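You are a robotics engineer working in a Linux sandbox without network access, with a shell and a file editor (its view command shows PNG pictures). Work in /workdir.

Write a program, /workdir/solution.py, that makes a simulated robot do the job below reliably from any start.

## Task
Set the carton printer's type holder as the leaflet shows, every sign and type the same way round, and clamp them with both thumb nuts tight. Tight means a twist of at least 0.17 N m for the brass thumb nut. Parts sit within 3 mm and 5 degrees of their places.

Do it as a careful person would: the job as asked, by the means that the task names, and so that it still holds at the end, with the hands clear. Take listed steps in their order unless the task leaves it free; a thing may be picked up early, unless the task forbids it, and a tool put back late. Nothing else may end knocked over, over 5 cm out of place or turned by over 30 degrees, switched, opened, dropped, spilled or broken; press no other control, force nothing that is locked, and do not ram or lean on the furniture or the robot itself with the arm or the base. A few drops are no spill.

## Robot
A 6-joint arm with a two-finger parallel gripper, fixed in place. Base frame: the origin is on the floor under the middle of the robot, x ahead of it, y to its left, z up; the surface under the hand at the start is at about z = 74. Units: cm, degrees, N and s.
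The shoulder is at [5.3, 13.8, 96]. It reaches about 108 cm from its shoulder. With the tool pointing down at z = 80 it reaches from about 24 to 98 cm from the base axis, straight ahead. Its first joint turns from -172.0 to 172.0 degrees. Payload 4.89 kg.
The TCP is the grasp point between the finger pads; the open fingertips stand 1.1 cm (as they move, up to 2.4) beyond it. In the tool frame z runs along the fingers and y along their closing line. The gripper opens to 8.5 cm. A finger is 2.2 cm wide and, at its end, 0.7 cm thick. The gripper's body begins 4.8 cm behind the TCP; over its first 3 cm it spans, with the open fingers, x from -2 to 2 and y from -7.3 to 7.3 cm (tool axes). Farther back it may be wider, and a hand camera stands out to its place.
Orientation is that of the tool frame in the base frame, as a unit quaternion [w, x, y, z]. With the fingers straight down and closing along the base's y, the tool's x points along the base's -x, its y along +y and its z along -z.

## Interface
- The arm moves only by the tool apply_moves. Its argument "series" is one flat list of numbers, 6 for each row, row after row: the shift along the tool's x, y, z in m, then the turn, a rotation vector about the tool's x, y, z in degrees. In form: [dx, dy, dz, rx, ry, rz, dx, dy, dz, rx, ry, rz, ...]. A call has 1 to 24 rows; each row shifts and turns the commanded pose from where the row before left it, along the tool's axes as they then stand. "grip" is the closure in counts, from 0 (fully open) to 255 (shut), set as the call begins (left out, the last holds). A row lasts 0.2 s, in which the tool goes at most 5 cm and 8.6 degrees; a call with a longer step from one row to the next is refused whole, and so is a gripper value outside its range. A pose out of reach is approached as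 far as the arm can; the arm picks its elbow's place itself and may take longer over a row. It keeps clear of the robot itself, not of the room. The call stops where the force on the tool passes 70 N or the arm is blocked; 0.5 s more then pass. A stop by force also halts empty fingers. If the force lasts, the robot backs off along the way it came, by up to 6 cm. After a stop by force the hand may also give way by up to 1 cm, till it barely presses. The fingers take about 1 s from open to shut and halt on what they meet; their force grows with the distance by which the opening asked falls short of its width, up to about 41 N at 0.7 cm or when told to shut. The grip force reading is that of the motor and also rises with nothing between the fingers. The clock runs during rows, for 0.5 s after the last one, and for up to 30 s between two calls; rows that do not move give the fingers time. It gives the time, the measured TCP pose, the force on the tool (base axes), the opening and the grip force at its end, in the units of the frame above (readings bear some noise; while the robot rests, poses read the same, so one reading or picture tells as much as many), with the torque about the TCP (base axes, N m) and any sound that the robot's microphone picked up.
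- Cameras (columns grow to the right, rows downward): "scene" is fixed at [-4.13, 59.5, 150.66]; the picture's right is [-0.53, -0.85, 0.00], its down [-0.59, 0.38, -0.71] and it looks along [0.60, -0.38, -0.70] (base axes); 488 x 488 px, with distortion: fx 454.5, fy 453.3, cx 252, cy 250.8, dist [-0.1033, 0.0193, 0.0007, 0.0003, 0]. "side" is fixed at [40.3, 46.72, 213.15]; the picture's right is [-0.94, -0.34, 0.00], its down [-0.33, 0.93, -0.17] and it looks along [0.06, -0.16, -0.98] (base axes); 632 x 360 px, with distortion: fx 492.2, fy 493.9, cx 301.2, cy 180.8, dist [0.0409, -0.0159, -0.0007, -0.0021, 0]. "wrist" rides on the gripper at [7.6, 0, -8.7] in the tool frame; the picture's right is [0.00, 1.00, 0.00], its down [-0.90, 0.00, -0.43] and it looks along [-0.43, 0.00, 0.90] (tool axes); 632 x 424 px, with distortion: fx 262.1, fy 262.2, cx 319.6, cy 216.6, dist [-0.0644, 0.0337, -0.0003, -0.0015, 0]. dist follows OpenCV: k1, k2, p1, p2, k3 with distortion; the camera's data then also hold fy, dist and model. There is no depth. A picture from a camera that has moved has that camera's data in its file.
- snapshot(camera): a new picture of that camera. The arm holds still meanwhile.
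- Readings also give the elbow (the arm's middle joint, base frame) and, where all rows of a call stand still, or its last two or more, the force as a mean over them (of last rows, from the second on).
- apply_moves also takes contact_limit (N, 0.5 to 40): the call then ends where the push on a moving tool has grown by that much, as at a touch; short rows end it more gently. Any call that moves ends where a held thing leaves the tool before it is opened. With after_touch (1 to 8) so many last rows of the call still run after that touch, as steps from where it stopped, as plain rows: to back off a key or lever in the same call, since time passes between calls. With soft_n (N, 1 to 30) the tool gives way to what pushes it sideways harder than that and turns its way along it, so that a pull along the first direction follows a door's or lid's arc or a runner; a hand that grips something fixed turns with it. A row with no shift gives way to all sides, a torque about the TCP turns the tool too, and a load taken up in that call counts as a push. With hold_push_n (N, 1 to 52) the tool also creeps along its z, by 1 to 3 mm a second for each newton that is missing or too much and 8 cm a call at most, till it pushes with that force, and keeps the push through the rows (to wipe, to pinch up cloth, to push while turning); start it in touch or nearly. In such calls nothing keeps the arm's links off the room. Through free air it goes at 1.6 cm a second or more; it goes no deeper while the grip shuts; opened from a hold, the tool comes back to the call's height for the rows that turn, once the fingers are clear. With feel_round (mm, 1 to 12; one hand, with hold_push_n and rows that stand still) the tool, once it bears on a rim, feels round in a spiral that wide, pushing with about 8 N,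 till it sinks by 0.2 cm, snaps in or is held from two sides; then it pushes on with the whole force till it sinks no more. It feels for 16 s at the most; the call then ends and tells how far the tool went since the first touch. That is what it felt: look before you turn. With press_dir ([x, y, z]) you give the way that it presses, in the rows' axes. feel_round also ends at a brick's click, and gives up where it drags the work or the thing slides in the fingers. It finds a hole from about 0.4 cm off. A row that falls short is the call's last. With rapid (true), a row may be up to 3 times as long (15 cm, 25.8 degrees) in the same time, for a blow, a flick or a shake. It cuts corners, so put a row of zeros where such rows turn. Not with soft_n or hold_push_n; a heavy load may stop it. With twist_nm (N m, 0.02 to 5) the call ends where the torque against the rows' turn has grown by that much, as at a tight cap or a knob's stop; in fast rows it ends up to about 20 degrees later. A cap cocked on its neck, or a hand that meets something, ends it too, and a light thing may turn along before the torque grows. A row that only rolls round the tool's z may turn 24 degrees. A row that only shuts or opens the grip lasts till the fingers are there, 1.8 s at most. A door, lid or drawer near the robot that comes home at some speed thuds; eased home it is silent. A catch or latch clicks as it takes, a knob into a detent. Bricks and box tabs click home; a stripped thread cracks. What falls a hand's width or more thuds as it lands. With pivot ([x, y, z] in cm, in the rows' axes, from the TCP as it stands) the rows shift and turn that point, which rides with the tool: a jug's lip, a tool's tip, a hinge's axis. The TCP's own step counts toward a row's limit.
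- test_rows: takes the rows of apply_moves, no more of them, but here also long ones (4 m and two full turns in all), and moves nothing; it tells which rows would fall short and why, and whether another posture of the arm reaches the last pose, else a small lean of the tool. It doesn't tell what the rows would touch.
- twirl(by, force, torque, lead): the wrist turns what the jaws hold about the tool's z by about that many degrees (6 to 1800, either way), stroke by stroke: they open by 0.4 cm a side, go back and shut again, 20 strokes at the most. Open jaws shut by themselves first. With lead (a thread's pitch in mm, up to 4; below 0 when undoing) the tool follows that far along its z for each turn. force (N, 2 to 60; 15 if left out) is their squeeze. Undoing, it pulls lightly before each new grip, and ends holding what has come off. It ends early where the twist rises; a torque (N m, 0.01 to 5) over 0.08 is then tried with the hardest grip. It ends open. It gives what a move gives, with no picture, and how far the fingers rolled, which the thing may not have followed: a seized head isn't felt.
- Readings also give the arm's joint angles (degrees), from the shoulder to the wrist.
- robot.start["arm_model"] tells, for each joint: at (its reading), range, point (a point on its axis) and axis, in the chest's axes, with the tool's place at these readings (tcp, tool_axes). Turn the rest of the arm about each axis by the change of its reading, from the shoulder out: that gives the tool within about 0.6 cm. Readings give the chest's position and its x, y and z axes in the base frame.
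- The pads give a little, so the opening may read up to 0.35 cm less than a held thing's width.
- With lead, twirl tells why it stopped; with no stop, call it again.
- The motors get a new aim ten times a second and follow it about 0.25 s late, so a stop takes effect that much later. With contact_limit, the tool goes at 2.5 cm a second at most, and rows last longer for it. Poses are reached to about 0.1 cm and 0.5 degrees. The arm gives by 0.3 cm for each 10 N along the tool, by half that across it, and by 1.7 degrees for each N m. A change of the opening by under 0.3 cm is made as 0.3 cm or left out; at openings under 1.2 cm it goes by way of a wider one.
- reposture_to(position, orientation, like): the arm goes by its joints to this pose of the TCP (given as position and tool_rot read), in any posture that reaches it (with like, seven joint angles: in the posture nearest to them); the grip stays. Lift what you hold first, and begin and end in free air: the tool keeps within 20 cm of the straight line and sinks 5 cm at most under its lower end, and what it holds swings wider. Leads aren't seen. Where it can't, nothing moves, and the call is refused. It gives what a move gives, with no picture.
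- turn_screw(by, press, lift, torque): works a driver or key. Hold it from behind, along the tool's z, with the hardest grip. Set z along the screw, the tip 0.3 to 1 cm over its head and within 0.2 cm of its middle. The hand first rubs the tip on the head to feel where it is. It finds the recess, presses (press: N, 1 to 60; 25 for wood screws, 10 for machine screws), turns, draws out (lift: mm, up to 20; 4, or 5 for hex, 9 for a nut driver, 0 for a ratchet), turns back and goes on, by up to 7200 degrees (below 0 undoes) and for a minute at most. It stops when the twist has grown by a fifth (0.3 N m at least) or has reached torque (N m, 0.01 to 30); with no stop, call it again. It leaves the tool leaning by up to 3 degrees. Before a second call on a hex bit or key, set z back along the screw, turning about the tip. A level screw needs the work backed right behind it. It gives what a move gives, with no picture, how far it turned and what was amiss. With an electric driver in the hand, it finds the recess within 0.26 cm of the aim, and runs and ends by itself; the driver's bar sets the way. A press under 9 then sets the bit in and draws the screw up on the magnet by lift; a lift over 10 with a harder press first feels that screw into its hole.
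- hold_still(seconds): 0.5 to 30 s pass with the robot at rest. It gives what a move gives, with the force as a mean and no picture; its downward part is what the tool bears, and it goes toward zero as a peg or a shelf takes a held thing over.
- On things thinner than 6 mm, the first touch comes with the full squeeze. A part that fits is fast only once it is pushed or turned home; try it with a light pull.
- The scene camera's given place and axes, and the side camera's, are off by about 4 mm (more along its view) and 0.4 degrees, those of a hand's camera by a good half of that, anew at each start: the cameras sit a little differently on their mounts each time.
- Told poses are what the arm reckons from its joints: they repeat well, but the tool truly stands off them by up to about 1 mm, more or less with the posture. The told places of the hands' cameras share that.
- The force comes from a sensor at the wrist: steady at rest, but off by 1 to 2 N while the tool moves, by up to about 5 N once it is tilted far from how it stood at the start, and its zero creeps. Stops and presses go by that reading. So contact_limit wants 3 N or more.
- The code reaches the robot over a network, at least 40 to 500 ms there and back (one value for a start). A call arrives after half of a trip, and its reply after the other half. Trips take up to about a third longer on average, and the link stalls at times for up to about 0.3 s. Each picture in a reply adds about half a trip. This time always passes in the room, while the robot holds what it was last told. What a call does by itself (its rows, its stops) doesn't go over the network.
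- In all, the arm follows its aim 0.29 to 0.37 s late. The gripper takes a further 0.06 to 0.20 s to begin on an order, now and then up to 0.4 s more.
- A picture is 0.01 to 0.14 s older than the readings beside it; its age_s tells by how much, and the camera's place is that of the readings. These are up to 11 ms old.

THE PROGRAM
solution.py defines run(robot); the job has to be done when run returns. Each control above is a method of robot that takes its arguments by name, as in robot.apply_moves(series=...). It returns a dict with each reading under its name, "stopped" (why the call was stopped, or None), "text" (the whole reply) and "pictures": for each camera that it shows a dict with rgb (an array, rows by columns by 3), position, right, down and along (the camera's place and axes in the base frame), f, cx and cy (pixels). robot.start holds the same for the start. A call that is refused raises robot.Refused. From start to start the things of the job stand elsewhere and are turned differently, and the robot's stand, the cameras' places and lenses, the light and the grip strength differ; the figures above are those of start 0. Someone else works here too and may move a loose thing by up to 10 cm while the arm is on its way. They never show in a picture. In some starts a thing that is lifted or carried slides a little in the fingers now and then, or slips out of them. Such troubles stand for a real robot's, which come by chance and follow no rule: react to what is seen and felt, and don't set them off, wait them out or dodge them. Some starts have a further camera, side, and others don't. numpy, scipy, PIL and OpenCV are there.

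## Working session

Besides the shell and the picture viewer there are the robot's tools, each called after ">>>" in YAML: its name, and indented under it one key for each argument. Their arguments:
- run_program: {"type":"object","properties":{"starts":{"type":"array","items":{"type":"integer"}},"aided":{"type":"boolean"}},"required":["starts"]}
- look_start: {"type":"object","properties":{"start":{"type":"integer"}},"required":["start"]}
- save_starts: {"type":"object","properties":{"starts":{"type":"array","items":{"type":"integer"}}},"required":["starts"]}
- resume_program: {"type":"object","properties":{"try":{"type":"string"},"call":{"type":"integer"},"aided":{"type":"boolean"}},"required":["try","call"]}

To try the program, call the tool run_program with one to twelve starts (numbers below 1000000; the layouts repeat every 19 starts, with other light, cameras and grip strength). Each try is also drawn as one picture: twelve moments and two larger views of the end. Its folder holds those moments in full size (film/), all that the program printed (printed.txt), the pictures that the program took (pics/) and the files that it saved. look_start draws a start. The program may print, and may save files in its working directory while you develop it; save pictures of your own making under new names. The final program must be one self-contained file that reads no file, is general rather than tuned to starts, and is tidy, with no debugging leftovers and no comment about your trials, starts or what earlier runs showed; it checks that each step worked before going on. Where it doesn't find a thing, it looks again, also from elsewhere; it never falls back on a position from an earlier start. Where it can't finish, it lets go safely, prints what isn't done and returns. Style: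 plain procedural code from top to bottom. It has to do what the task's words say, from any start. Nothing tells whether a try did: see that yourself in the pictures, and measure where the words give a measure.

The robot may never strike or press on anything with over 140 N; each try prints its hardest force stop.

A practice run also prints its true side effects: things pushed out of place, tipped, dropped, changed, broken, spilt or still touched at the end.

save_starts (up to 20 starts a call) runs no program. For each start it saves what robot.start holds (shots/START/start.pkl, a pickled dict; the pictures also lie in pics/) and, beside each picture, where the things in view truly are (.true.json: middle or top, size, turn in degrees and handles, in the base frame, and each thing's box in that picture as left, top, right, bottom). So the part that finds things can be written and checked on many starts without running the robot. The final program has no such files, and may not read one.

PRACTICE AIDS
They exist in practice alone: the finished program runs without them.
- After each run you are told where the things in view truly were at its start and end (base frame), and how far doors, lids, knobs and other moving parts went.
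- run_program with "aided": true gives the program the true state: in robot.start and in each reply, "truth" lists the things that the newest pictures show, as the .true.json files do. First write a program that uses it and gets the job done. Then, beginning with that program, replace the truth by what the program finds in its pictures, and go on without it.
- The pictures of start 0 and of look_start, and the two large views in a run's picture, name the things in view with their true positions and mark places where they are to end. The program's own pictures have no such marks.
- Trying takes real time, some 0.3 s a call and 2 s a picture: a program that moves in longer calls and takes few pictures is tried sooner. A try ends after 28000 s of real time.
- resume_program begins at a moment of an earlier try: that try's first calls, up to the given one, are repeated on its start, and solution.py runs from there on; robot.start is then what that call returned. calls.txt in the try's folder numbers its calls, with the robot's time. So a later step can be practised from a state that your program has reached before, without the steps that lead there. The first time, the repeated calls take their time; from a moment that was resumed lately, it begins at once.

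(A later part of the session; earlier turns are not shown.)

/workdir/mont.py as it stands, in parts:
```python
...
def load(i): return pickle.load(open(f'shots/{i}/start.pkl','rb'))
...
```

View /workdir/a0.png

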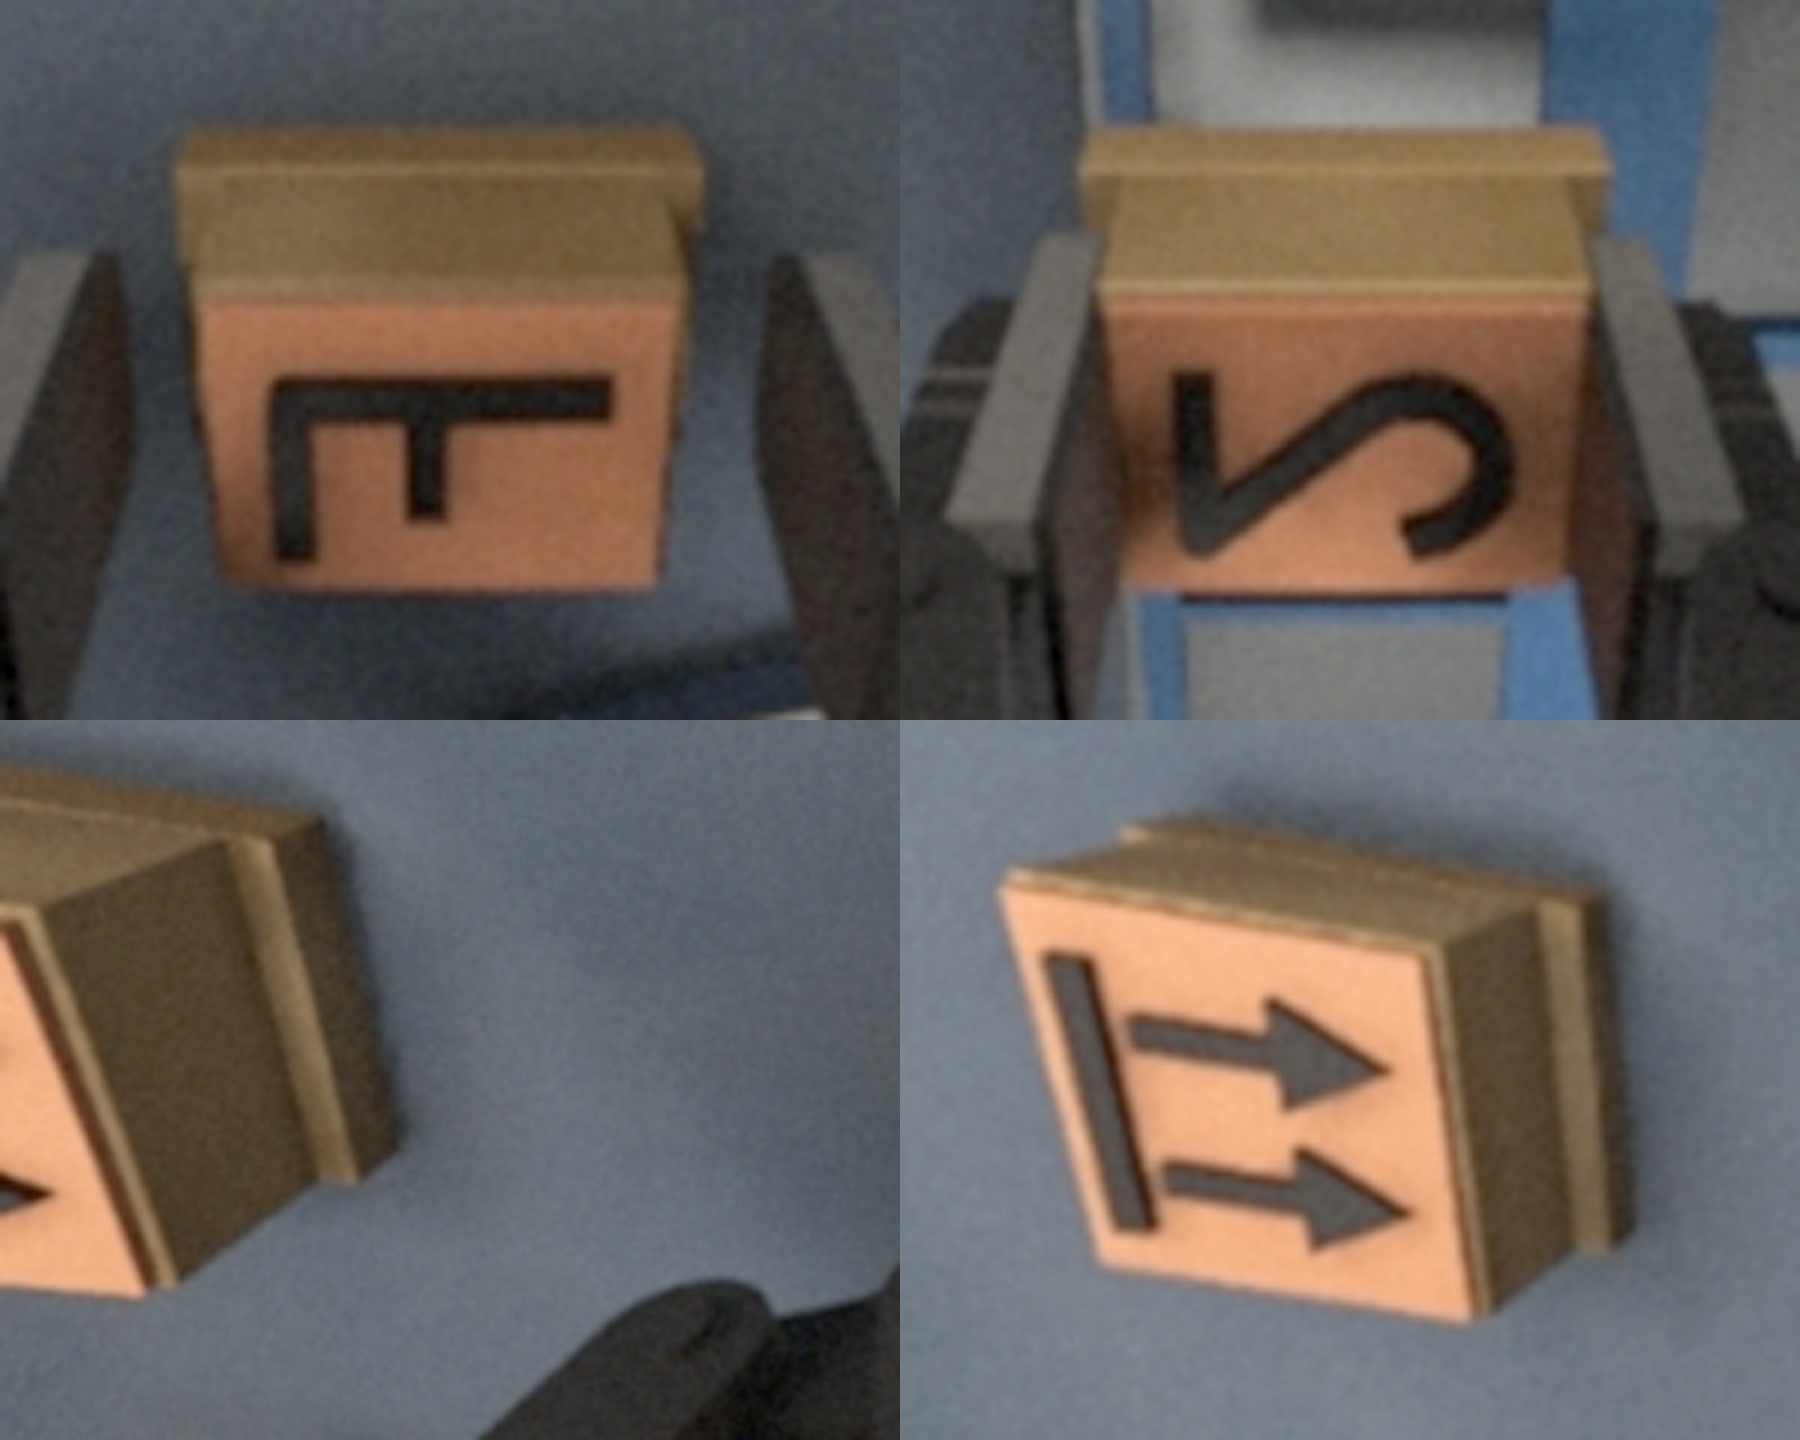

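```bash
cd /workdir && mkdir -p src && cat > src/a_head.py <<'E'
"""Sets the carton printer's type holder: three blocks, five types, the clamp bar and two thumb nuts.

Units are cm, degrees and N. A pose is a 4 x 4 matrix whose origin lies in the middle of the thing's
underside; the y axis of the holder and of a piece points to the top of the sign.
"""
from functools import lru_cache
from types import SimpleNamespace

import cv2
import numpy as np
from scipy.ndimage import gaussian_filter1d, map_coordinates
from scipy.optimize import least_squares
from scipy.spatial.transform import Rotation

TABLE = 74.0

# The pockets in the holder's frame, as the leaflet fills them. The T is a spare and stays where it is.
BLOCKS = {"umbrella": (-5.4, 3.2), "glass": (0.0, 3.2), "arrows": (5.4, 3.2)}
TYPES = {"2": (-6.4, -3.6), "F": (-3.2, -3.6), "7": (0.0, -3.6), "4": (3.2, -3.6), "R": (6.4, -3.6)}
POCKETS = {**BLOCKS, **TYPES}
PIECES = [*POCKETS, "T"]
STUDS = [(-11.6, -0.4), (11.6, -0.4)]

# Heights over the holder's underside.
POCKET_FLOOR, FRAME_TOP, BAR_SEAT, STUD_TOP = 1.1, 1.5, 1.9, 3.9
# Heights over a part's own underside.
PIECE_TOP, BAR_FLAT, BAR_TOP, NUT_TOP = 3.0, 0.8, 1.9, 1.4
NUT_RADIUS = 1.25

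# The wrist camera's axes (right, down, along) and place in the tool frame, as drawn.
CAMERA_AXES = np.array([[0.0, -0.9034, -0.4288], [1.0, 0.0, 0.0], [0.0, -0.4288, 0.9034]])
CAMERA_PLACE = np.array([7.6, 0.0, -8.7])

# Colour mixes that are high inside an outline and low outside it.
BLUE, WARM, ORANGE, DARK, PALE = range(5)
MIXES = np.array([[-1, 0, 1], [1, 0, -1], [1.5, -1.5, 0], [-1, 0, 0], [1.6, 0, -1]], np.float32)


class Unfinished(Exception):
    """A step that cannot be done."""


# ---------------------------------------------------------------- poses

def pose(position, yaw=0.0):
    frame = np.eye(4)
    frame[:3, :3] = Rotation.from_euler("z", yaw, degrees=True).as_matrix()
    frame[:3, 3] = position
    return frame


def nudge(change):
    """The pose of a shift and a rotation vector, six numbers in all."""
    frame = pose(change[:3])
    frame[:3, :3] = Rotation.from_rotvec(change[3:6], degrees=True).as_matrix()
    return frame


def apply(frame, points):
    return np.asarray(points, float) @ frame[:3, :3].T + frame[:3, 3]


def local(frame, points):
    return (np.asarray(points, float) - frame[:3, 3]) @ frame[:3, :3]


def yaw_of(frame):
    return np.degrees(np.arctan2(frame[1, 0], frame[0, 0]))


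def lean_of(frame):
    return np.degrees(np.arccos(min(1.0, abs(frame[2, 2]))))


def wrap(angle, period=360.0):
    return (angle + period / 2) % period - period / 2


def apart(first, second):
    """Distance of two poses, seen from above."""
    return np.hypot(*(first[:2, 3] - second[:2, 3]))


E
cat > src/b_shapes.py <<'E'
# ---------------------------------------------------------------- shapes

def arc(x, y, wide, high, start, end):
    angles = np.radians(np.linspace(start, end, 14))
    return list(zip(x + wide * np.cos(angles), y + high * np.sin(angles)))


def oblong(x, y, half_x, half_y):
    return [(x - half_x, y - half_y), (x + half_x, y - half_y), (x + half_x, y + half_y), (x - half_x, y + half_y)]


def strokes(*lines, width=0.33):
    """Polygons that draw lines with flat ends and round joints."""
    polygons = []
    for line in lines:
        line = np.array(line, float)
        for a, b in zip(line, line[1:]):
            side = np.array([a[1] - b[1], b[0] - a[0]]) * width / 2 / np.linalg.norm(b - a)
            polygons.append([a + side, b + side, b - side, a - side])
        polygons += [arc(*joint, width / 2, width / 2, 0, 360) for joint in line[1:-1]]
    return polygons


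def arrow(x):
    return [oblong(x, -0.25, 0.21, 0.77), [(x - 0.66, 0.5), (x + 0.66, 0.5), (x, 1.7)]]


# The signs as they stand on the pieces, mirrored for printing.
SIGNS = {
    "umbrella": [arc(0, 0.3, 1.78, 1.37, 0, 180)] + strokes([(0, 0.4)] + arc(0.35, -1.2, 0.35, 0.35, 180, 360)),
    "glass": [[(-0.97, 1.67)] + arc(0, 0.85, 0.97, 1.0, 180, 360) + [(0.97, 1.67)], oblong(0, -1.55, 0.8, 0.16)]
    + strokes([(0, 0), (0, -1.5)]),
    "arrows": arrow(-0.9) + arrow(0.9) + [oblong(0, -1.5, 1.7, 0.2)],
    "2": strokes(arc(0, 0.5, 0.62, 0.62, 0, 220) + [(0.63, -1.08), (-0.8, -1.08)]),
    "F": strokes([(-0.85, 1.07), (0.6, 1.07), (0.6, -1.25)], [(-0.45, 0.08), (0.6, 0.08)]),
    "7": strokes([(0.77, 1.07), (-0.7, 1.07), (0.27, -1.13)]),
    "4": strokes([(-0.3, 1.27), (-0.3, -1.25)], [(-0.25, 1.1), (0.7, -0.38), (-0.85, -0.38)]),
    "R": strokes([(0.57, -1.25), (0.57, 1.08)] + arc(-0.1, 0.54, 0.53, 0.54, 90, 270) + [(0.57, 0.0)],
                 [(-0.1, 0.0), (-0.67, -1.17)]),
    "T": strokes([(-0.85, 1.08), (0.85, 1.08)], [(0, 1.08), (0, -1.25)]),
}


def half_body(name):
    """Half the sides of a piece's body; its foot stands out by 0.4 along y."""
    return (2.4, 2.2) if name in BLOCKS else (1.4, 1.8)


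def paint(layers, radius, scale, yaw=0.0):
    """A square picture of (polygon, value) layers; x runs along the columns and y along the rows."""
    half = int(radius * scale)
    canvas = np.zeros((4 * (2 * half + 1),) * 2, np.float32)
    turn = pose((0, 0, 0), yaw)[:2, :2]
    for polygon, value in layers:
        corners = (np.array(polygon) @ turn.T * scale + half + 0.5) * 4 - 0.5
        cv2.fillPoly(canvas, [np.round(corners * 16).astype(np.int32)], value, shift=4)
    return cv2.resize(canvas, (2 * half + 1,) * 2, interpolation=cv2.INTER_AREA)


def rim(polygon, near, far, mix, spacing, hollow=False, margin=0.2):
    """Edge points round an upright prism, as rows of x, y, normal, height where that side faces the
    camera, height where it faces away (nan: not to be seen) and colour mix."""
    rows = []
    corners = np.array(polygon, float)
    for a, b in zip(corners, np.roll(corners, -1, axis=0)):
        length = np.linalg.norm(b - a)
        if length > 2 * margin:
            along = (b - a) / length
            normal = np.array([along[1], -along[0]]) * (-1 if hollow else 1)
            count = max(1, round((length - 2 * margin) / spacing))
            for step in margin + (np.arange(count) + 0.5) / count * (length - 2 * margin):
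                rows.append([*(a + along * step), *normal, near, far, mix])
    return np.array(rows)


@lru_cache(None)
def piece_edges(name):
    scale = 50
    ink = paint([(polygon, 1.0) for polygon in SIGNS[name]], 2.2, scale)
    slope_y, slope_x = np.gradient(cv2.GaussianBlur(ink, None, 2.5))
    slope = np.hypot(slope_x, slope_y)
    rows = []
    for contour in cv2.findContours((ink > 0.5).astype(np.uint8), cv2.RETR_LIST, cv2.CHAIN_APPROX_NONE)[0]:
        for u, v in contour[::8, 0]:
            if slope[v, u] > 0.9 * slope.max():
                normal = -np.array([slope_x[v, u], slope_y[v, u]]) / slope[v, u]
                rows.append([*(np.array([u, v]) - len(ink) // 2 + 0.3 * normal) / scale, *normal, 2.87, PIECE_TOP, DARK])
    x, y = half_body(name)
    return np.vstack([rows, rim(oblong(0, 0, x - 0.12, y - 0.1), 2.65, 2.85, ORANGE, 0.2),
                      rim(oblong(0, 0, x, y + 0.4), 0.0, np.nan, WARM, 0.2)])


def pocket_outlines():
    return [oblong(*POCKETS[name], half_body(name)[0] + 0.08, half_body(name)[1] + 0.48) for name in POCKETS]


@lru_cache(None)
def holder_edges():
    return np.vstack([rim(oblong(0, 0, 8.4, 6.4), FRAME_TOP, FRAME_TOP, BLUE, 0.35)]
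                     + [rim(pocket, FRAME_TOP, FRAME_TOP, BLUE, 0.4, True, 0.5) for pocket in pocket_outlines()])


E
cat > src/c_vision.py <<'E'
# ---------------------------------------------------------------- pictures

def make_view(picture):
    """A picture with its camera's pose, and its colours scaled by the brightness of the table."""
    axes = np.column_stack([picture[key] for key in ("right", "down", "along")])
    frame = pose(picture["position"])
    frame[:3, :3] = Rotation.from_matrix(axes).as_matrix()
    return SimpleNamespace(
        rgb=np.asarray(picture["rgb"], np.float32), frame=frame, solids=[],
        focal=np.array([picture["f"], picture.get("fy", picture["f"])]),
        centre=np.array([picture["cx"], picture["cy"]]), lens=picture.get("dist", [0.0] * 5))


def project(view, points, frame=None):
    seen = local(view.frame if frame is None else frame, points)
    depth = np.maximum(seen[..., 2], 0.1)
    x, y = np.clip(seen[..., 0] / depth, -2, 2), np.clip(seen[..., 1] / depth, -2, 2)
    k1, k2, p1, p2, k3 = view.lens
    square = x * x + y * y
    capped = np.minimum(square, 2.5)
    gain = 1 + capped * (k1 + capped * (k2 + capped * k3))
    bent = np.stack([x * gain + 2 * p1 * x * y + p2 * (square + 2 * x * x),
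                     y * gain + p1 * (square + 2 * y * y) + 2 * p2 * x * y], -1)
    return bent * view.focal + view.centre


def visible(view, points, solids=()):
    """Which points lie inside the picture with no box (pose, low corner, high corner) in the way."""
    pixels = project(view, points)
    free = (pixels > 4).all(-1) & (pixels < np.array(view.rgb.shape[1::-1]) - 5).all(-1)
    for frame, low, high in [*view.solids, *solids]:
        eye = local(frame, view.frame[:3, 3])
        rays = local(frame, points) - eye + 1e-9
        first, second = (low - eye) / rays, (high - eye) / rays
        enter, leave = np.minimum(first, second).max(-1), np.maximum(first, second).min(-1)
        free &= (enter > leave) | (enter > 1) | (leave < 0)
    return free


def plan_view(view, middle, height, radius, scale):
    """The picture laid out on a level plane round a place; returns colours, validity and the grid."""
    steps = np.arange(-int(radius * scale), int(radius * scale) + 1) / scale
    grid = np.stack(np.broadcast_arrays(middle[0] + steps[None], middle[1] + steps[:, None], height), -1)
    pixels = project(view, grid).astype(np.float32)
    shrink = view.focal[0] / (view.frame[2, 3] - height) / scale
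    source = cv2.GaussianBlur(view.rgb, None, max(0.3, 0.35 * shrink))
    colours = cv2.remap(source, pixels[..., 0], pixels[..., 1], cv2.INTER_LINEAR, borderMode=cv2.BORDER_REPLICATE)
    return colours, visible(view, grid), grid


def find_edges(view, edges, frame, reach, solids=()):
    """Looks across each visible edge point of a model, up to reach pixels, for the step in its colour mix."""
    normals = np.column_stack([edges[:, 2:4], np.zeros(len(edges))])
    facing = ((local(frame, view.frame[:3, 3])[:2] - edges[:, :2]) * edges[:, 2:4]).sum(1) > 0
    points = np.column_stack([edges[:, :2], np.where(facing, edges[:, 4], edges[:, 5])])
    keep = np.isfinite(points[:, 2])
    keep[keep] = visible(view, apply(frame, points[keep]), solids)
    points, normals, mixes = points[keep], normals[keep], edges[keep, 6].astype(int)
    pixels = project(view, apply(frame, points))
    along = project(view, apply(frame, points + 0.05 * np.cross(normals, [0, 0, 1]))) - pixels
    along /= np.linalg.norm(along, axis=1, keepdims=True) + 1e-9
    across = along[:, ::-1] * [-1, 1]
    across *= np.sign(((project(view, apply(frame, points + 0.05 * normals)) - pixels) * across).sum(1))[:, None]
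    steps = np.arange(-reach - 1.5, reach + 1.6, 0.25)
    spots = (pixels[:, None, None] + steps[:, None, None] * across[:, None, None]
             + np.array([-1.0, 0.0, 1.0])[:, None] * along[:, None, None])
    colours = np.stack([map_coordinates(view.rgb[..., band], [spots[..., 1], spots[..., 0]], order=1, mode="nearest")
                        for band in range(3)], -1).mean(2)
    profiles = (colours * MIXES[mixes][:, None]).sum(-1)
    fall = -4 * gaussian_filter1d(profiles, 2.8, axis=1, order=1, mode="nearest")
    peak = 6 + fall[:, 6:-6].argmax(1)
    before, top, after = (fall[np.arange(len(peak)), peak + shift] for shift in (-1, 0, 1))
    good = (top >= before) & (top >= after) & (top > 0.8 + 0.02 * colours.mean((1, 2)))
    offset = steps[peak] + 0.125 * (before - after) / np.minimum(before - 2 * top + after, -1e-6)
    return SimpleNamespace(points=points[good], pixels=(pixels + offset[:, None] * across)[good],
                           across=across[good], mixes=mixes[good], tried=len(points))


def misses(view, found, frame, camera=None):
    """How far, in pixels, the model's edge points lie outside the edges found."""
    return ((project(view, apply(frame, found.points), camera) - found.pixels) * found.across).sum(1)


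def fit(view, edges, frame, play, reaches=(5, 3, 2), solids=()):
    """Moves a model till its edges lie on those of the picture. play gives, for each of the six
    freedoms in the model's axes, how far it may be off. Returns the pose and the share of edges that agree."""
    play = np.array(play, float)
    free = np.flatnonzero(play)
    values = np.zeros(len(free) + len(MIXES))

    def moved(values):
        change = np.zeros(6)
        change[free] = values[:len(free)] * play[free]
        return frame @ nudge(change)

    def errors(values):
        bloom = 0.3 * values[len(free):]
        return np.concatenate([(misses(view, found, moved(values)) + bloom[found.mixes]) / 0.4, values])

    for reach in reaches:
        found = find_edges(view, edges, moved(values), reach, solids)
        if len(found.points) < 8:
            return frame, 0.0
        values = least_squares(errors, values, loss="cauchy", f_scale=1.5, max_nfev=25).x
    return moved(values), np.sum(np.abs(errors(values)[:len(found.points)]) < 2) / found.tried


E
cat src/a_head.py src/b_shapes.py src/c_vision.py > lib.py
cat > tv.py <<'E'
import pickle,glob,numpy as np,cv2
import lib as S
np.set_printoptions(suppress=True,precision=3,linewidth=170)
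NM={'umbrella':'umbrella block','glass':'glass block','arrows':'arrows block','2':'figure two type','F':'letter ef type','7':'figure seven type','4':'figure four type','R':'letter ar type','T':'letter tee type'}
X=pickle.load(open('cal_tool.pkl','rb'))
def oldview(v):
    w=S.make_view(v['pic']); tool=np.eye(4); tool[:3,:3]=w.frame[:3,:3]@S.Rotation.from_matrix(S.CAMERA_AXES).as_matrix().T; tool[:3,3]=v['read']['position']
    m=S.pose([7.56,0,-8.55]); m[:3,:3]=S.Rotation.from_matrix(S.CAMERA_AXES).as_matrix(); w.frame=tool@m@S.nudge(X[5:]); w.tool=tool; w.truth=v['truth']; return w
V=[oldview(pickle.load(open(f,'rb'))) for f in sorted(glob.glob('runs/007_start0/v*.pkl'))]
W=[oldview(pickle.load(open(f,'rb'))) for f in sorted(glob.glob('runs/008_start0/v*.pkl'))]
def tpose(w,n):
    t=[t for t in w.truth if t['name']==NM.get(n,n)][0]; return S.pose([t['centre'][0]+.04,t['centre'][1]+.13,t['foot_top_z'][0]],t['yaw'])
def save(n,im,g=0.8): cv2.imwrite(n,(255*(np.clip(im,0,255)[...,::-1]/255.)**g).astype(np.uint8))
def top(w,F,z,r=2.6,s=110):
    st=np.arange(-r,r,1/s); G=np.stack(np.broadcast_arrays(st[None],-st[:,None],z),-1); uv=S.project(w,S.apply(F,G)).astype(np.float32)
    return cv2.remap(w.rgb,uv[...,0],uv[...,1],cv2.INTER_CUBIC)
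E
cat > t3.py <<'E'
from tv import *
out=[]
for k,n in enumerate(['umbrella','arrows','glass','2','T','4','R','7','F']):
    E=S.piece_edges(n)
    for j in range(3):
        w=V[19+3*k+j]; F,q=S.fit(w,E,tpose(w,n),[.3,.3,0,0,0,3]); print(n,F[:3,3],round(S.yaw_of(F),2),round(q,2),w.frame[2,3])
        if j==0:
            F,_=S.fit(w,E[E[:,6]!=S.DARK],F,[.3,.3,0,0,0,3])
            im=top(w,F,2.93)
            for e in E: cv2.circle(im,(int((e[0]+2.6)*110),int((2.6-e[1])*110)),2,(0,255,0),-1)
            out.append(im)
save('a0.png',np.vstack([np.hstack(out[i:i+3]) for i in (0,3,6)]))
E
python t3.py
```

```text
umbrella [41.421 57.935 74.   ] 48.49 0.97 91.25574109418469
umbrella [41.35  57.987 74.   ] 48.48 0.8 86.34433145593069
umbrella [41.377 57.872 74.   ] 48.29 0.88 86.24821884159286
arrows [28.427 38.65  74.   ] -85.03 0.97 91.16851944361824
arrows [35.874 44.02  74.   ] -84.23 0.83 86.23714103442761
arrows [35.929 44.004 74.   ] -84.59 0.59 86.1659345538011
glass [29.79  27.768 74.   ] 135.8 0.99 91.17268726818844
glass [29.749 27.816 74.   ] 135.74 0.89 86.1939460150649
glass [29.749 27.724 74.   ] 135.77 0.84 86.17559311932703
2 [49.373  5.577 74.   ] -77.77 0.91 91.07154498220294
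2 [49.348  5.66  74.   ] -77.49 0.95 86.18674609070236
2 [49.324  5.589 74.   ] -77.67 0.87 86.18783690804173
T [59.435  2.926 74.   ] -44.87 0.98 91.0787631539966
T [59.392  2.948 74.   ] -44.65 0.92 86.13497043756077
T [59.515  2.967 74.   ] -44.93 0.76 86.41502433998177
4 [72.386 -3.664 74.   ] -102.51 0.9 91.2928237126878
4 [72.417 -3.581 74.   ] -102.03 0.88 86.39335052853446
4 [72.349 -3.635 74.   ] -102.32 0.88 86.4226723714478
R [74.82  11.457 74.   ] -155.64 0.99 91.3657332882192
R [74.844 11.534 74.   ] -155.46 0.86 86.40274343326409
R [74.755 11.437 74.   ] -155.58 0.88 86.39590712591647
7 [82.573 12.742 74.   ] 61.0 0.88 91.39624455178866
7 [82.611 12.856 74.   ] 61.33 0.85 86.43762286626415
7 [82.415 12.806 74.   ] 60.86 0.85 86.42801260418298
F [43.619 42.27  74.   ] 105.9 0.92 91.32408562869772
F [43.577 42.36  74.   ] 105.92 0.99 86.33593872471498
F [43.534 42.25  74.   ] 106.03 0.91 86.27302432675278
```

View /workdir/a0.png

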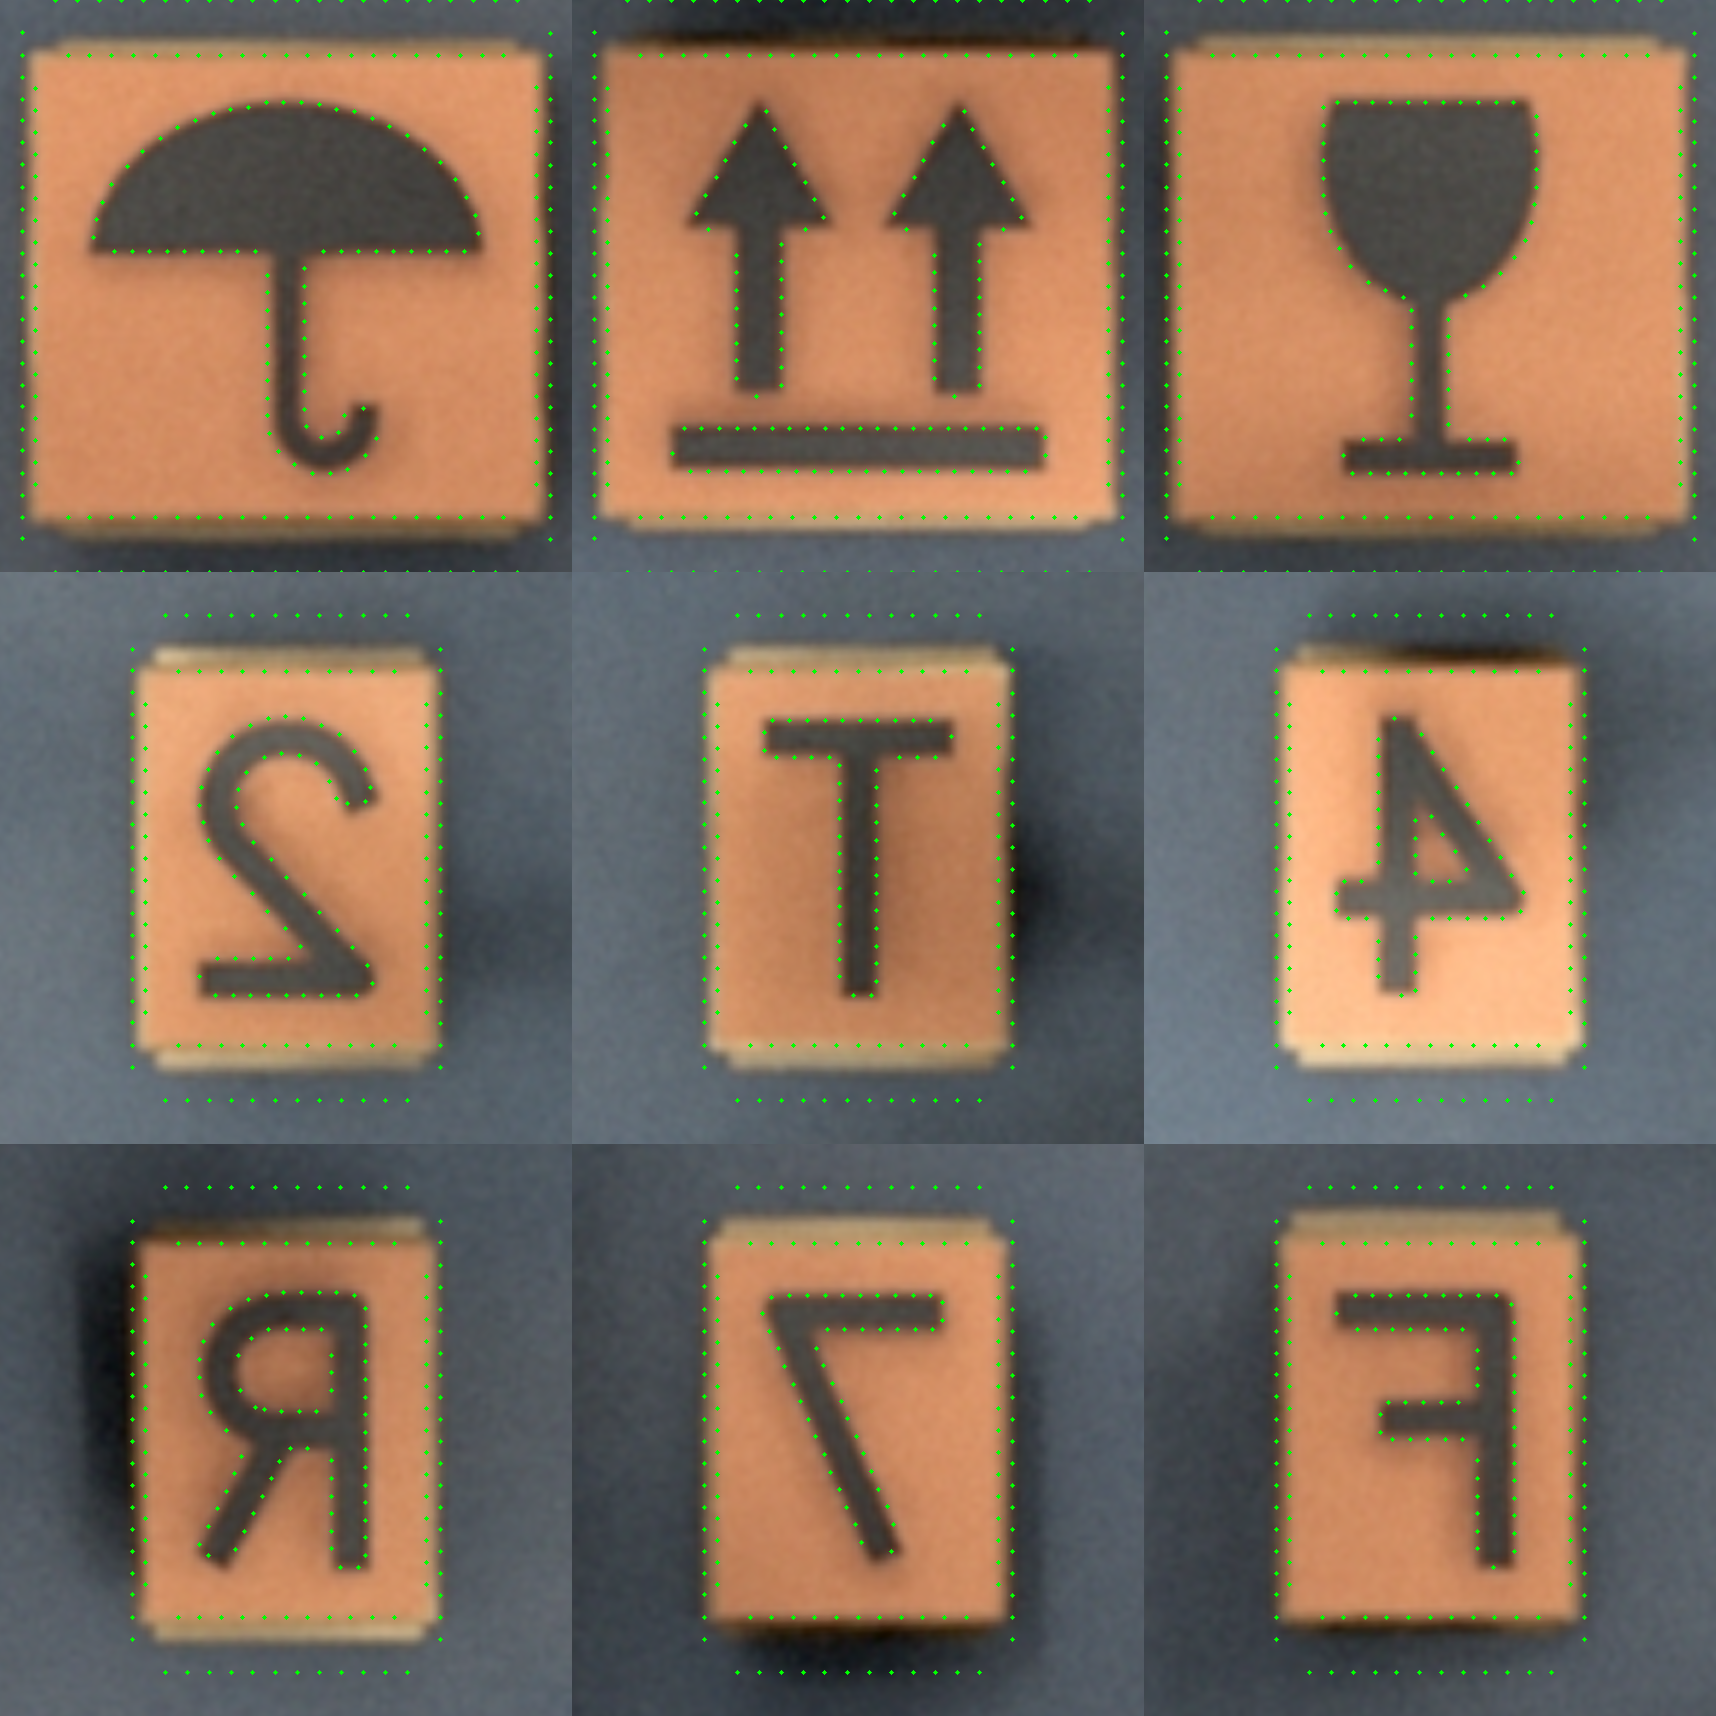

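```bash
cd /workdir && cat > t4.py <<'E'
from tv import *
from scipy.optimize import least_squares
names=['umbrella','arrows','glass','2','T','4','R','7','F']
items=[(V[19+3*k+j],n) for k,n in enumerate(names) for j in range(3)]+[(W[8],'F'),(W[9],'F'),(W[16],'2'),(W[17],'2'),(W[0],'glass')]
D=[]
for w,n in items:
    E=S.piece_edges(n); F,q=S.fit(w,E,tpose(w,n),[.3,.3,0,0,0,3]); f=S.find_edges(w,E,F,2.5); D.append((w,n,F,f))
def geom(n,f,g):
    P=f.points.copy(); d=f.mixes==S.DARK; o=f.mixes==S.ORANGE; ft=f.mixes==S.WARM
    x,y=S.half_body(n); k=names.index(n)
    P[d,:2]=P[d,:2]*(1+g[0])+g[12+2*k:14+2*k]
    P[d&(f.points[:,2]<2.95),2]+=g[1]
    ix=o&(abs(abs(f.points[:,0])-(x-.12))<1e-6); iy=o&~ix
    P[ix,0]+=np.sign(P[ix,0])*g[2]; P[iy,1]+=np.sign(P[iy,1])*g[3]
    P[o&(f.points[:,2]<2.7),2]+=g[4]; P[o&(f.points[:,2]>2.7),2]+=g[5]
    P[ft,2]+=g[6]
    return P
def res(x):
    g=x[:30]; r=[]
    for i,(w,n,F,f) in enumerate(D):
        c=x[30+3*i:33+3*i]; G=F@S.nudge([c[0],c[1],0,0,0,c[2]])
        e=((S.project(w,S.apply(G,geom(n,f,g)))-f.pixels)*f.across).sum(1)+np.array([0,g[7],g[8],g[9],0])[f.mixes]; r.append(e)
    return np.concatenate(r+[g*[1,1,1,1,1,1,1,1,3,1,1,1,*[1]*18]])
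s=least_squares(res,np.zeros(30+3*len(D)),loss='soft_l1',f_scale=.3,max_nfev=20)
print('scale,gbase,dx,dy,rnear,rfar,foot,bW,bO,bD',s.x[:10]); print(dict(zip(names,np.round(s.x[12:30].reshape(-1,2),3).tolist()))); print(np.median(abs(s.fun)))
E
python t4.py
```

```text
scale,gbase,dx,dy,rnear,rfar,foot,bW,bO,bD [ 0.004 -0.038  0.036  0.011  0.128 -0.067  0.053 -0.368  0.465 -0.106]
{'umbrella': [0.004, 0.001], 'arrows': [-0.002, 0.006], 'glass': [-0.006, 0.018], '2': [0.025, -0.011], 'T': [0.018, 0.01], '4': [0.002, -0.006], 'R': [0.02, 0.006], '7': [0.002, 0.011], 'F': [-0.02, 0.017]}
0.17020433265632115
```

```bash
cd /workdir && sed -i 's/\*normal, 2.87, PIECE_TOP, DARK/*normal, 2.83, PIECE_TOP, DARK/; s/rim(oblong(0, 0, x - 0.12, y - 0.1), 2.65, 2.85, ORANGE, 0.2)/rim(oblong(0, 0, x - 0.09, y - 0.09), 2.78, 2.79, ORANGE, 0.2)/; s/rim(oblong(0, 0, x, y + 0.4), 0.0, np.nan, WARM, 0.2)/rim(oblong(0, 0, x, y + 0.4), 0.05, np.nan, WARM, 0.2)/' src/b_shapes.py && cat src/a_head.py src/b_shapes.py src/c_vision.py > lib.py && cat > t5.py <<'E'
from tv import *
import time
for n,ii,flip in [('F',range(10,15),0),('2',range(18,23),180)]:
    for i in ii:
        w=W[i]; E=S.piece_edges(n)
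        hand=w.tool@S.nudge([0,0,0,180,0,0])   # z up
        F0=hand@S.pose([0,0,-3.47],flip)
        t=time.time(); F,q=S.fit(w,E,F0,[.4,.2,.4,1,6,2],reaches=(6,3,2))
        D=np.linalg.inv(F0)@F; print(n,i,D[:3,3],S.Rotation.from_matrix(D[:3,:3]).as_rotvec(degrees=True),round(q,2),round(time.time()-t,2))
        F,q=S.fit(w,E,F0,[.4,.2,0,0,0,2],reaches=(6,3,2))
        D=np.linalg.inv(F0)@F; print('     ',D[:3,3],S.Rotation.from_matrix(D[:3,:3]).as_rotvec(degrees=True),round(q,2))
E
python t5.py
```

```text
F 10 [-0.038  0.029  0.02 ] [ 0.542  0.074 -0.507] 0.9 0.45
      [-0.048  0.004  0.   ] [ 0.     0.    -0.225] 0.91
F 11 [-0.03   0.065 -0.119] [ 1.034 -1.819 -0.927] 0.83 0.45
      [-0.04   0.001  0.   ] [-0.     0.    -0.502] 0.79
F 12 [-0.035  0.013  0.006] [ 0.213 -0.144 -0.139] 0.94 0.4
      [-0.047  0.003  0.   ] [-0.     0.    -0.024] 0.94
F 13 [-0.124  0.009  0.058] [ 0.211  1.939 -0.292] 0.94 0.61
      [-0.064  0.002  0.   ] [ 0.     0.    -0.268] 0.9
F 14 [-0.003  0.011  0.054] [ 0.243 -0.137 -0.119] 0.76 0.3
      [-0.051  0.003  0.   ] [-0.    -0.     0.037] 0.79
2 18 [-0.007 -0.007  0.107] [-0.082 -0.542 -0.04 ] 0.87 0.17
      [ 0.046 -0.005  0.   ] [0.    0.    0.088] 0.84
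2 19 [0.008 0.008 0.068] [ 0.205 -0.517  0.082] 0.82 0.2
      [ 0.032 -0.003  0.   ] [ 0.    -0.     0.009] 0.82
2 20 [0.16  0.009 0.038] [ 0.132 -2.713 -0.035] 0.92 0.18
      [ 0.053 -0.001 -0.   ] [-0.     0.    -0.035] 0.86
2 21 [ 0.421 -0.002 -0.031] [-0.033 -6.157 -0.306] 0.74 0.2
      [0.047 0.004 0.   ] [0.    0.    0.132] 0.78
2 22 [0.161 0.012 0.012] [ 0.173 -2.4   -0.187] 0.94 0.26
      [0.051 0.005 0.   ] [ 0.    -0.     0.054] 0.71
```

```bash
cd /workdir && cat > ts.py <<'E'
import pickle,json,glob,numpy as np,cv2
import lib as S
from tv import NM,save
def start(i,cam):
    s=pickle.load(open(f'shots/{i}/start.pkl','rb')); w=S.make_view(s['pictures'][cam]); w.truth=json.load(open(f'shots/{i}/pics/000_scene.true.json'))['things']; return w
def tp(w,n,k=0):
    t=[t for t in w.truth if t['name']==NM.get(n,n)][k]; return S.pose([*t['centre'][:2],t['foot_top_z'][0]],t['yaw'])
E
cat > t6.py <<'E'
from ts import *
def col(w,P):
    P=np.atleast_2d(P); ok=S.visible(w,P); uv=S.project(w,P[ok]).round().astype(int)
    if not len(uv): return '     -        '
    c=np.median(w.rgb[uv[:,1],uv[:,0]],0); return '%3d %5.2f %5.2f'%(c[1],(c[0]-c[2])/(c[0]+c[2]),(c[0]-c[1])/(c[0]+c[1]))
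print('table | plate | frame | orange | bar | nut | nut | leaflet')
for cam in('scene','wrist'):
  for i in range(19):
    w=start(i,cam); H=tp(w,'type holder'); r=np.linspace(-1,1,9)
    o=[col(w,S.apply(H,np.c_[r*12,r*0-8,r*0])),col(w,S.apply(H,np.c_[np.sign(r+.01)*11,r*4+5*np.sign(r+.01)*0,r*0+1.1])),col(w,S.apply(H,np.c_[r*7,r*0-.4,r*0+1.5])),
       col(w,np.vstack([S.apply(tp(w,n),[[1.5,-.7,2.8],[-1.5,-.7,2.8]]) for n in ('glass','umbrella')]+[S.apply(tp(w,n),[[.7,-.5,2.8],[-.7,-.5,2.8]]) for n in 'T'])),col(w,S.apply(tp(w,'clamp bar'),np.c_[np.sign(r+.01)*9+r,r*0,r*0+.8]))]
    a=np.linspace(0,6.28,9)
    o+=[col(w,S.apply(tp(w,'brass thumb nut',k),np.c_[.8*np.cos(a),.8*np.sin(a),a*0+1.4])) for k in(0,1)]
    o+=[col(w,S.apply(tp(w,'leaflet'),np.c_[r*18,r*0-8.5,r*0+2]))]
    print('%2d'%i,' | '.join(o))
E
python t6.py
```

```text
table | plate | frame | orange | bar | nut | nut | leaflet
 0  70 -0.10 -0.03 |  66  0.00 -0.01 |  73 -0.42 -0.25 | 151  0.41  0.23 |  99  0.04 -0.01 |  64  0.28  0.07 |  53  0.25  0.09 | 183  0.10  0.04Traceback (most recent call last):
  File "/workdir/t6.py", line 11, in <module>
    col(w,np.vstack([S.apply(tp(w,n),[[1.5,-.7,2.8],[-1.5,-.7,2.8]]) for n in ('glass','umbrella')]+[S.apply(tp(w,n),[[.7,-.5,2.8],[-.7,-.5,2.8]]) for n in 'T'])),col(w,S.apply(tp(w,'clamp bar'),np.c_[np.sign(r+.01)*9+r,r*0,r*0+.8]))]
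                                                                                                             ~~^^^^^
  File "/workdir/ts.py", line 7, in tp
    t=[t for t in w.truth if t['name']==NM.get(n,n)][k]; return S.pose([*t['centre'][:2],t['foot_top_z'][0]],t['yaw'])
      ~~~~~~~~~~~~~~~~~~~~~~~~~~~~~~~~~~~~~~~~~~~~~~^^^
IndexError: list index out of range
```

```bash
cd /workdir && python - <<'E'
import json
for i in range(19):
    T=json.load(open(f'shots/{i}/pics/000_scene.true.json'))['things']
    print(i,sorted(t['name'].replace(' type','').replace('letter ','').replace('figure ','').replace(' block','').replace('brass thumb ','') for t in T))
E
```

```text
0 ['ar', 'arrows', 'clamp bar', 'ef', 'four', 'glass', 'leaflet', 'nut', 'nut', 'seven', 'tee', 'two', 'type holder', 'umbrella']
1 ['ar', 'arrows', 'clamp bar', 'ef', 'four', 'glass', 'leaflet', 'nut', 'nut', 'seven', 'two', 'type holder', 'umbrella']
2 ['ar', 'arrows', 'clamp bar', 'ef', 'four', 'glass', 'nut', 'nut', 'seven', 'tee', 'two', 'type holder', 'umbrella']
3 ['ar', 'arrows', 'clamp bar', 'ef', 'four', 'glass', 'leaflet', 'nut', 'nut', 'seven', 'tee', 'two', 'type holder', 'umbrella']
4 ['ar', 'arrows', 'clamp bar', 'ef', 'four', 'glass', 'nut', 'nut', 'seven', 'tee', 'two', 'type holder', 'umbrella']
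5 ['ar', 'arrows', 'clamp bar', 'ef', 'four', 'glass', 'leaflet', 'nut', 'nut', 'seven', 'tee', 'two', 'type holder', 'umbrella']
6 ['ar', 'arrows', 'clamp bar', 'ef', 'four', 'glass', 'leaflet', 'nut', 'nut', 'seven', 'two', 'type holder', 'umbrella']
7 ['ar', 'arrows', 'clamp bar', 'ef', 'four', 'glass', 'nut', 'nut', 'seven', 'tee', 'two', 'type holder', 'umbrella']
8 ['ar', 'arrows', 'clamp bar', 'ef', 'four', 'glass', 'nut', 'nut', 'seven', 'tee', 'two', 'type holder', 'umbrella']
9 ['ar', 'arrows', 'clamp bar', 'ef', 'four', 'glass', 'nut', 'nut', 'seven', 'two', 'type holder', 'umbrella']
10 ['ar', 'arrows', 'clamp bar', 'ef', 'four', 'glass', 'nut', 'nut', 'seven', 'tee', 'two', 'type holder', 'umbrella']
11 ['ar', 'arrows', 'clamp bar', 'ef', 'four', 'glass', 'nut', 'nut', 'seven', 'tee', 'two', 'type holder', 'umbrella']
12 ['ar', 'arrows', 'clamp bar', 'ef', 'four', 'glass', 'leaflet', 'nut', 'nut', 'seven', 'two', 'type holder', 'umbrella']
13 ['ar', 'arrows', 'clamp bar', 'ef', 'four', 'glass', 'nut', 'nut', 'seven', 'tee', 'two', 'type holder', 'umbrella']
14 ['ar', 'arrows', 'clamp bar', 'ef', 'four', 'glass', 'leaflet', 'nut', 'nut', 'seven', 'two', 'type holder', 'umbrella']
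15 ['ar', 'arrows', 'clamp bar', 'ef', 'four', 'glass', 'nut', 'nut', 'seven', 'two', 'type holder', 'umbrella']
16 ['ar', 'arrows', 'clamp bar', 'ef', 'four', 'glass', 'nut', 'nut', 'seven', 'tee', 'two', 'type holder', 'umbrella']
17 ['ar', 'arrows', 'clamp bar', 'ef', 'four', 'glass', 'nut', 'nut', 'seven', 'tee', 'two', 'type holder', 'umbrella']
18 ['ar', 'arrows', 'clamp bar', 'ef', 'four', 'glass', 'nut', 'nut', 'seven', 'tee', 'two', 'type holder', 'umbrella']
```

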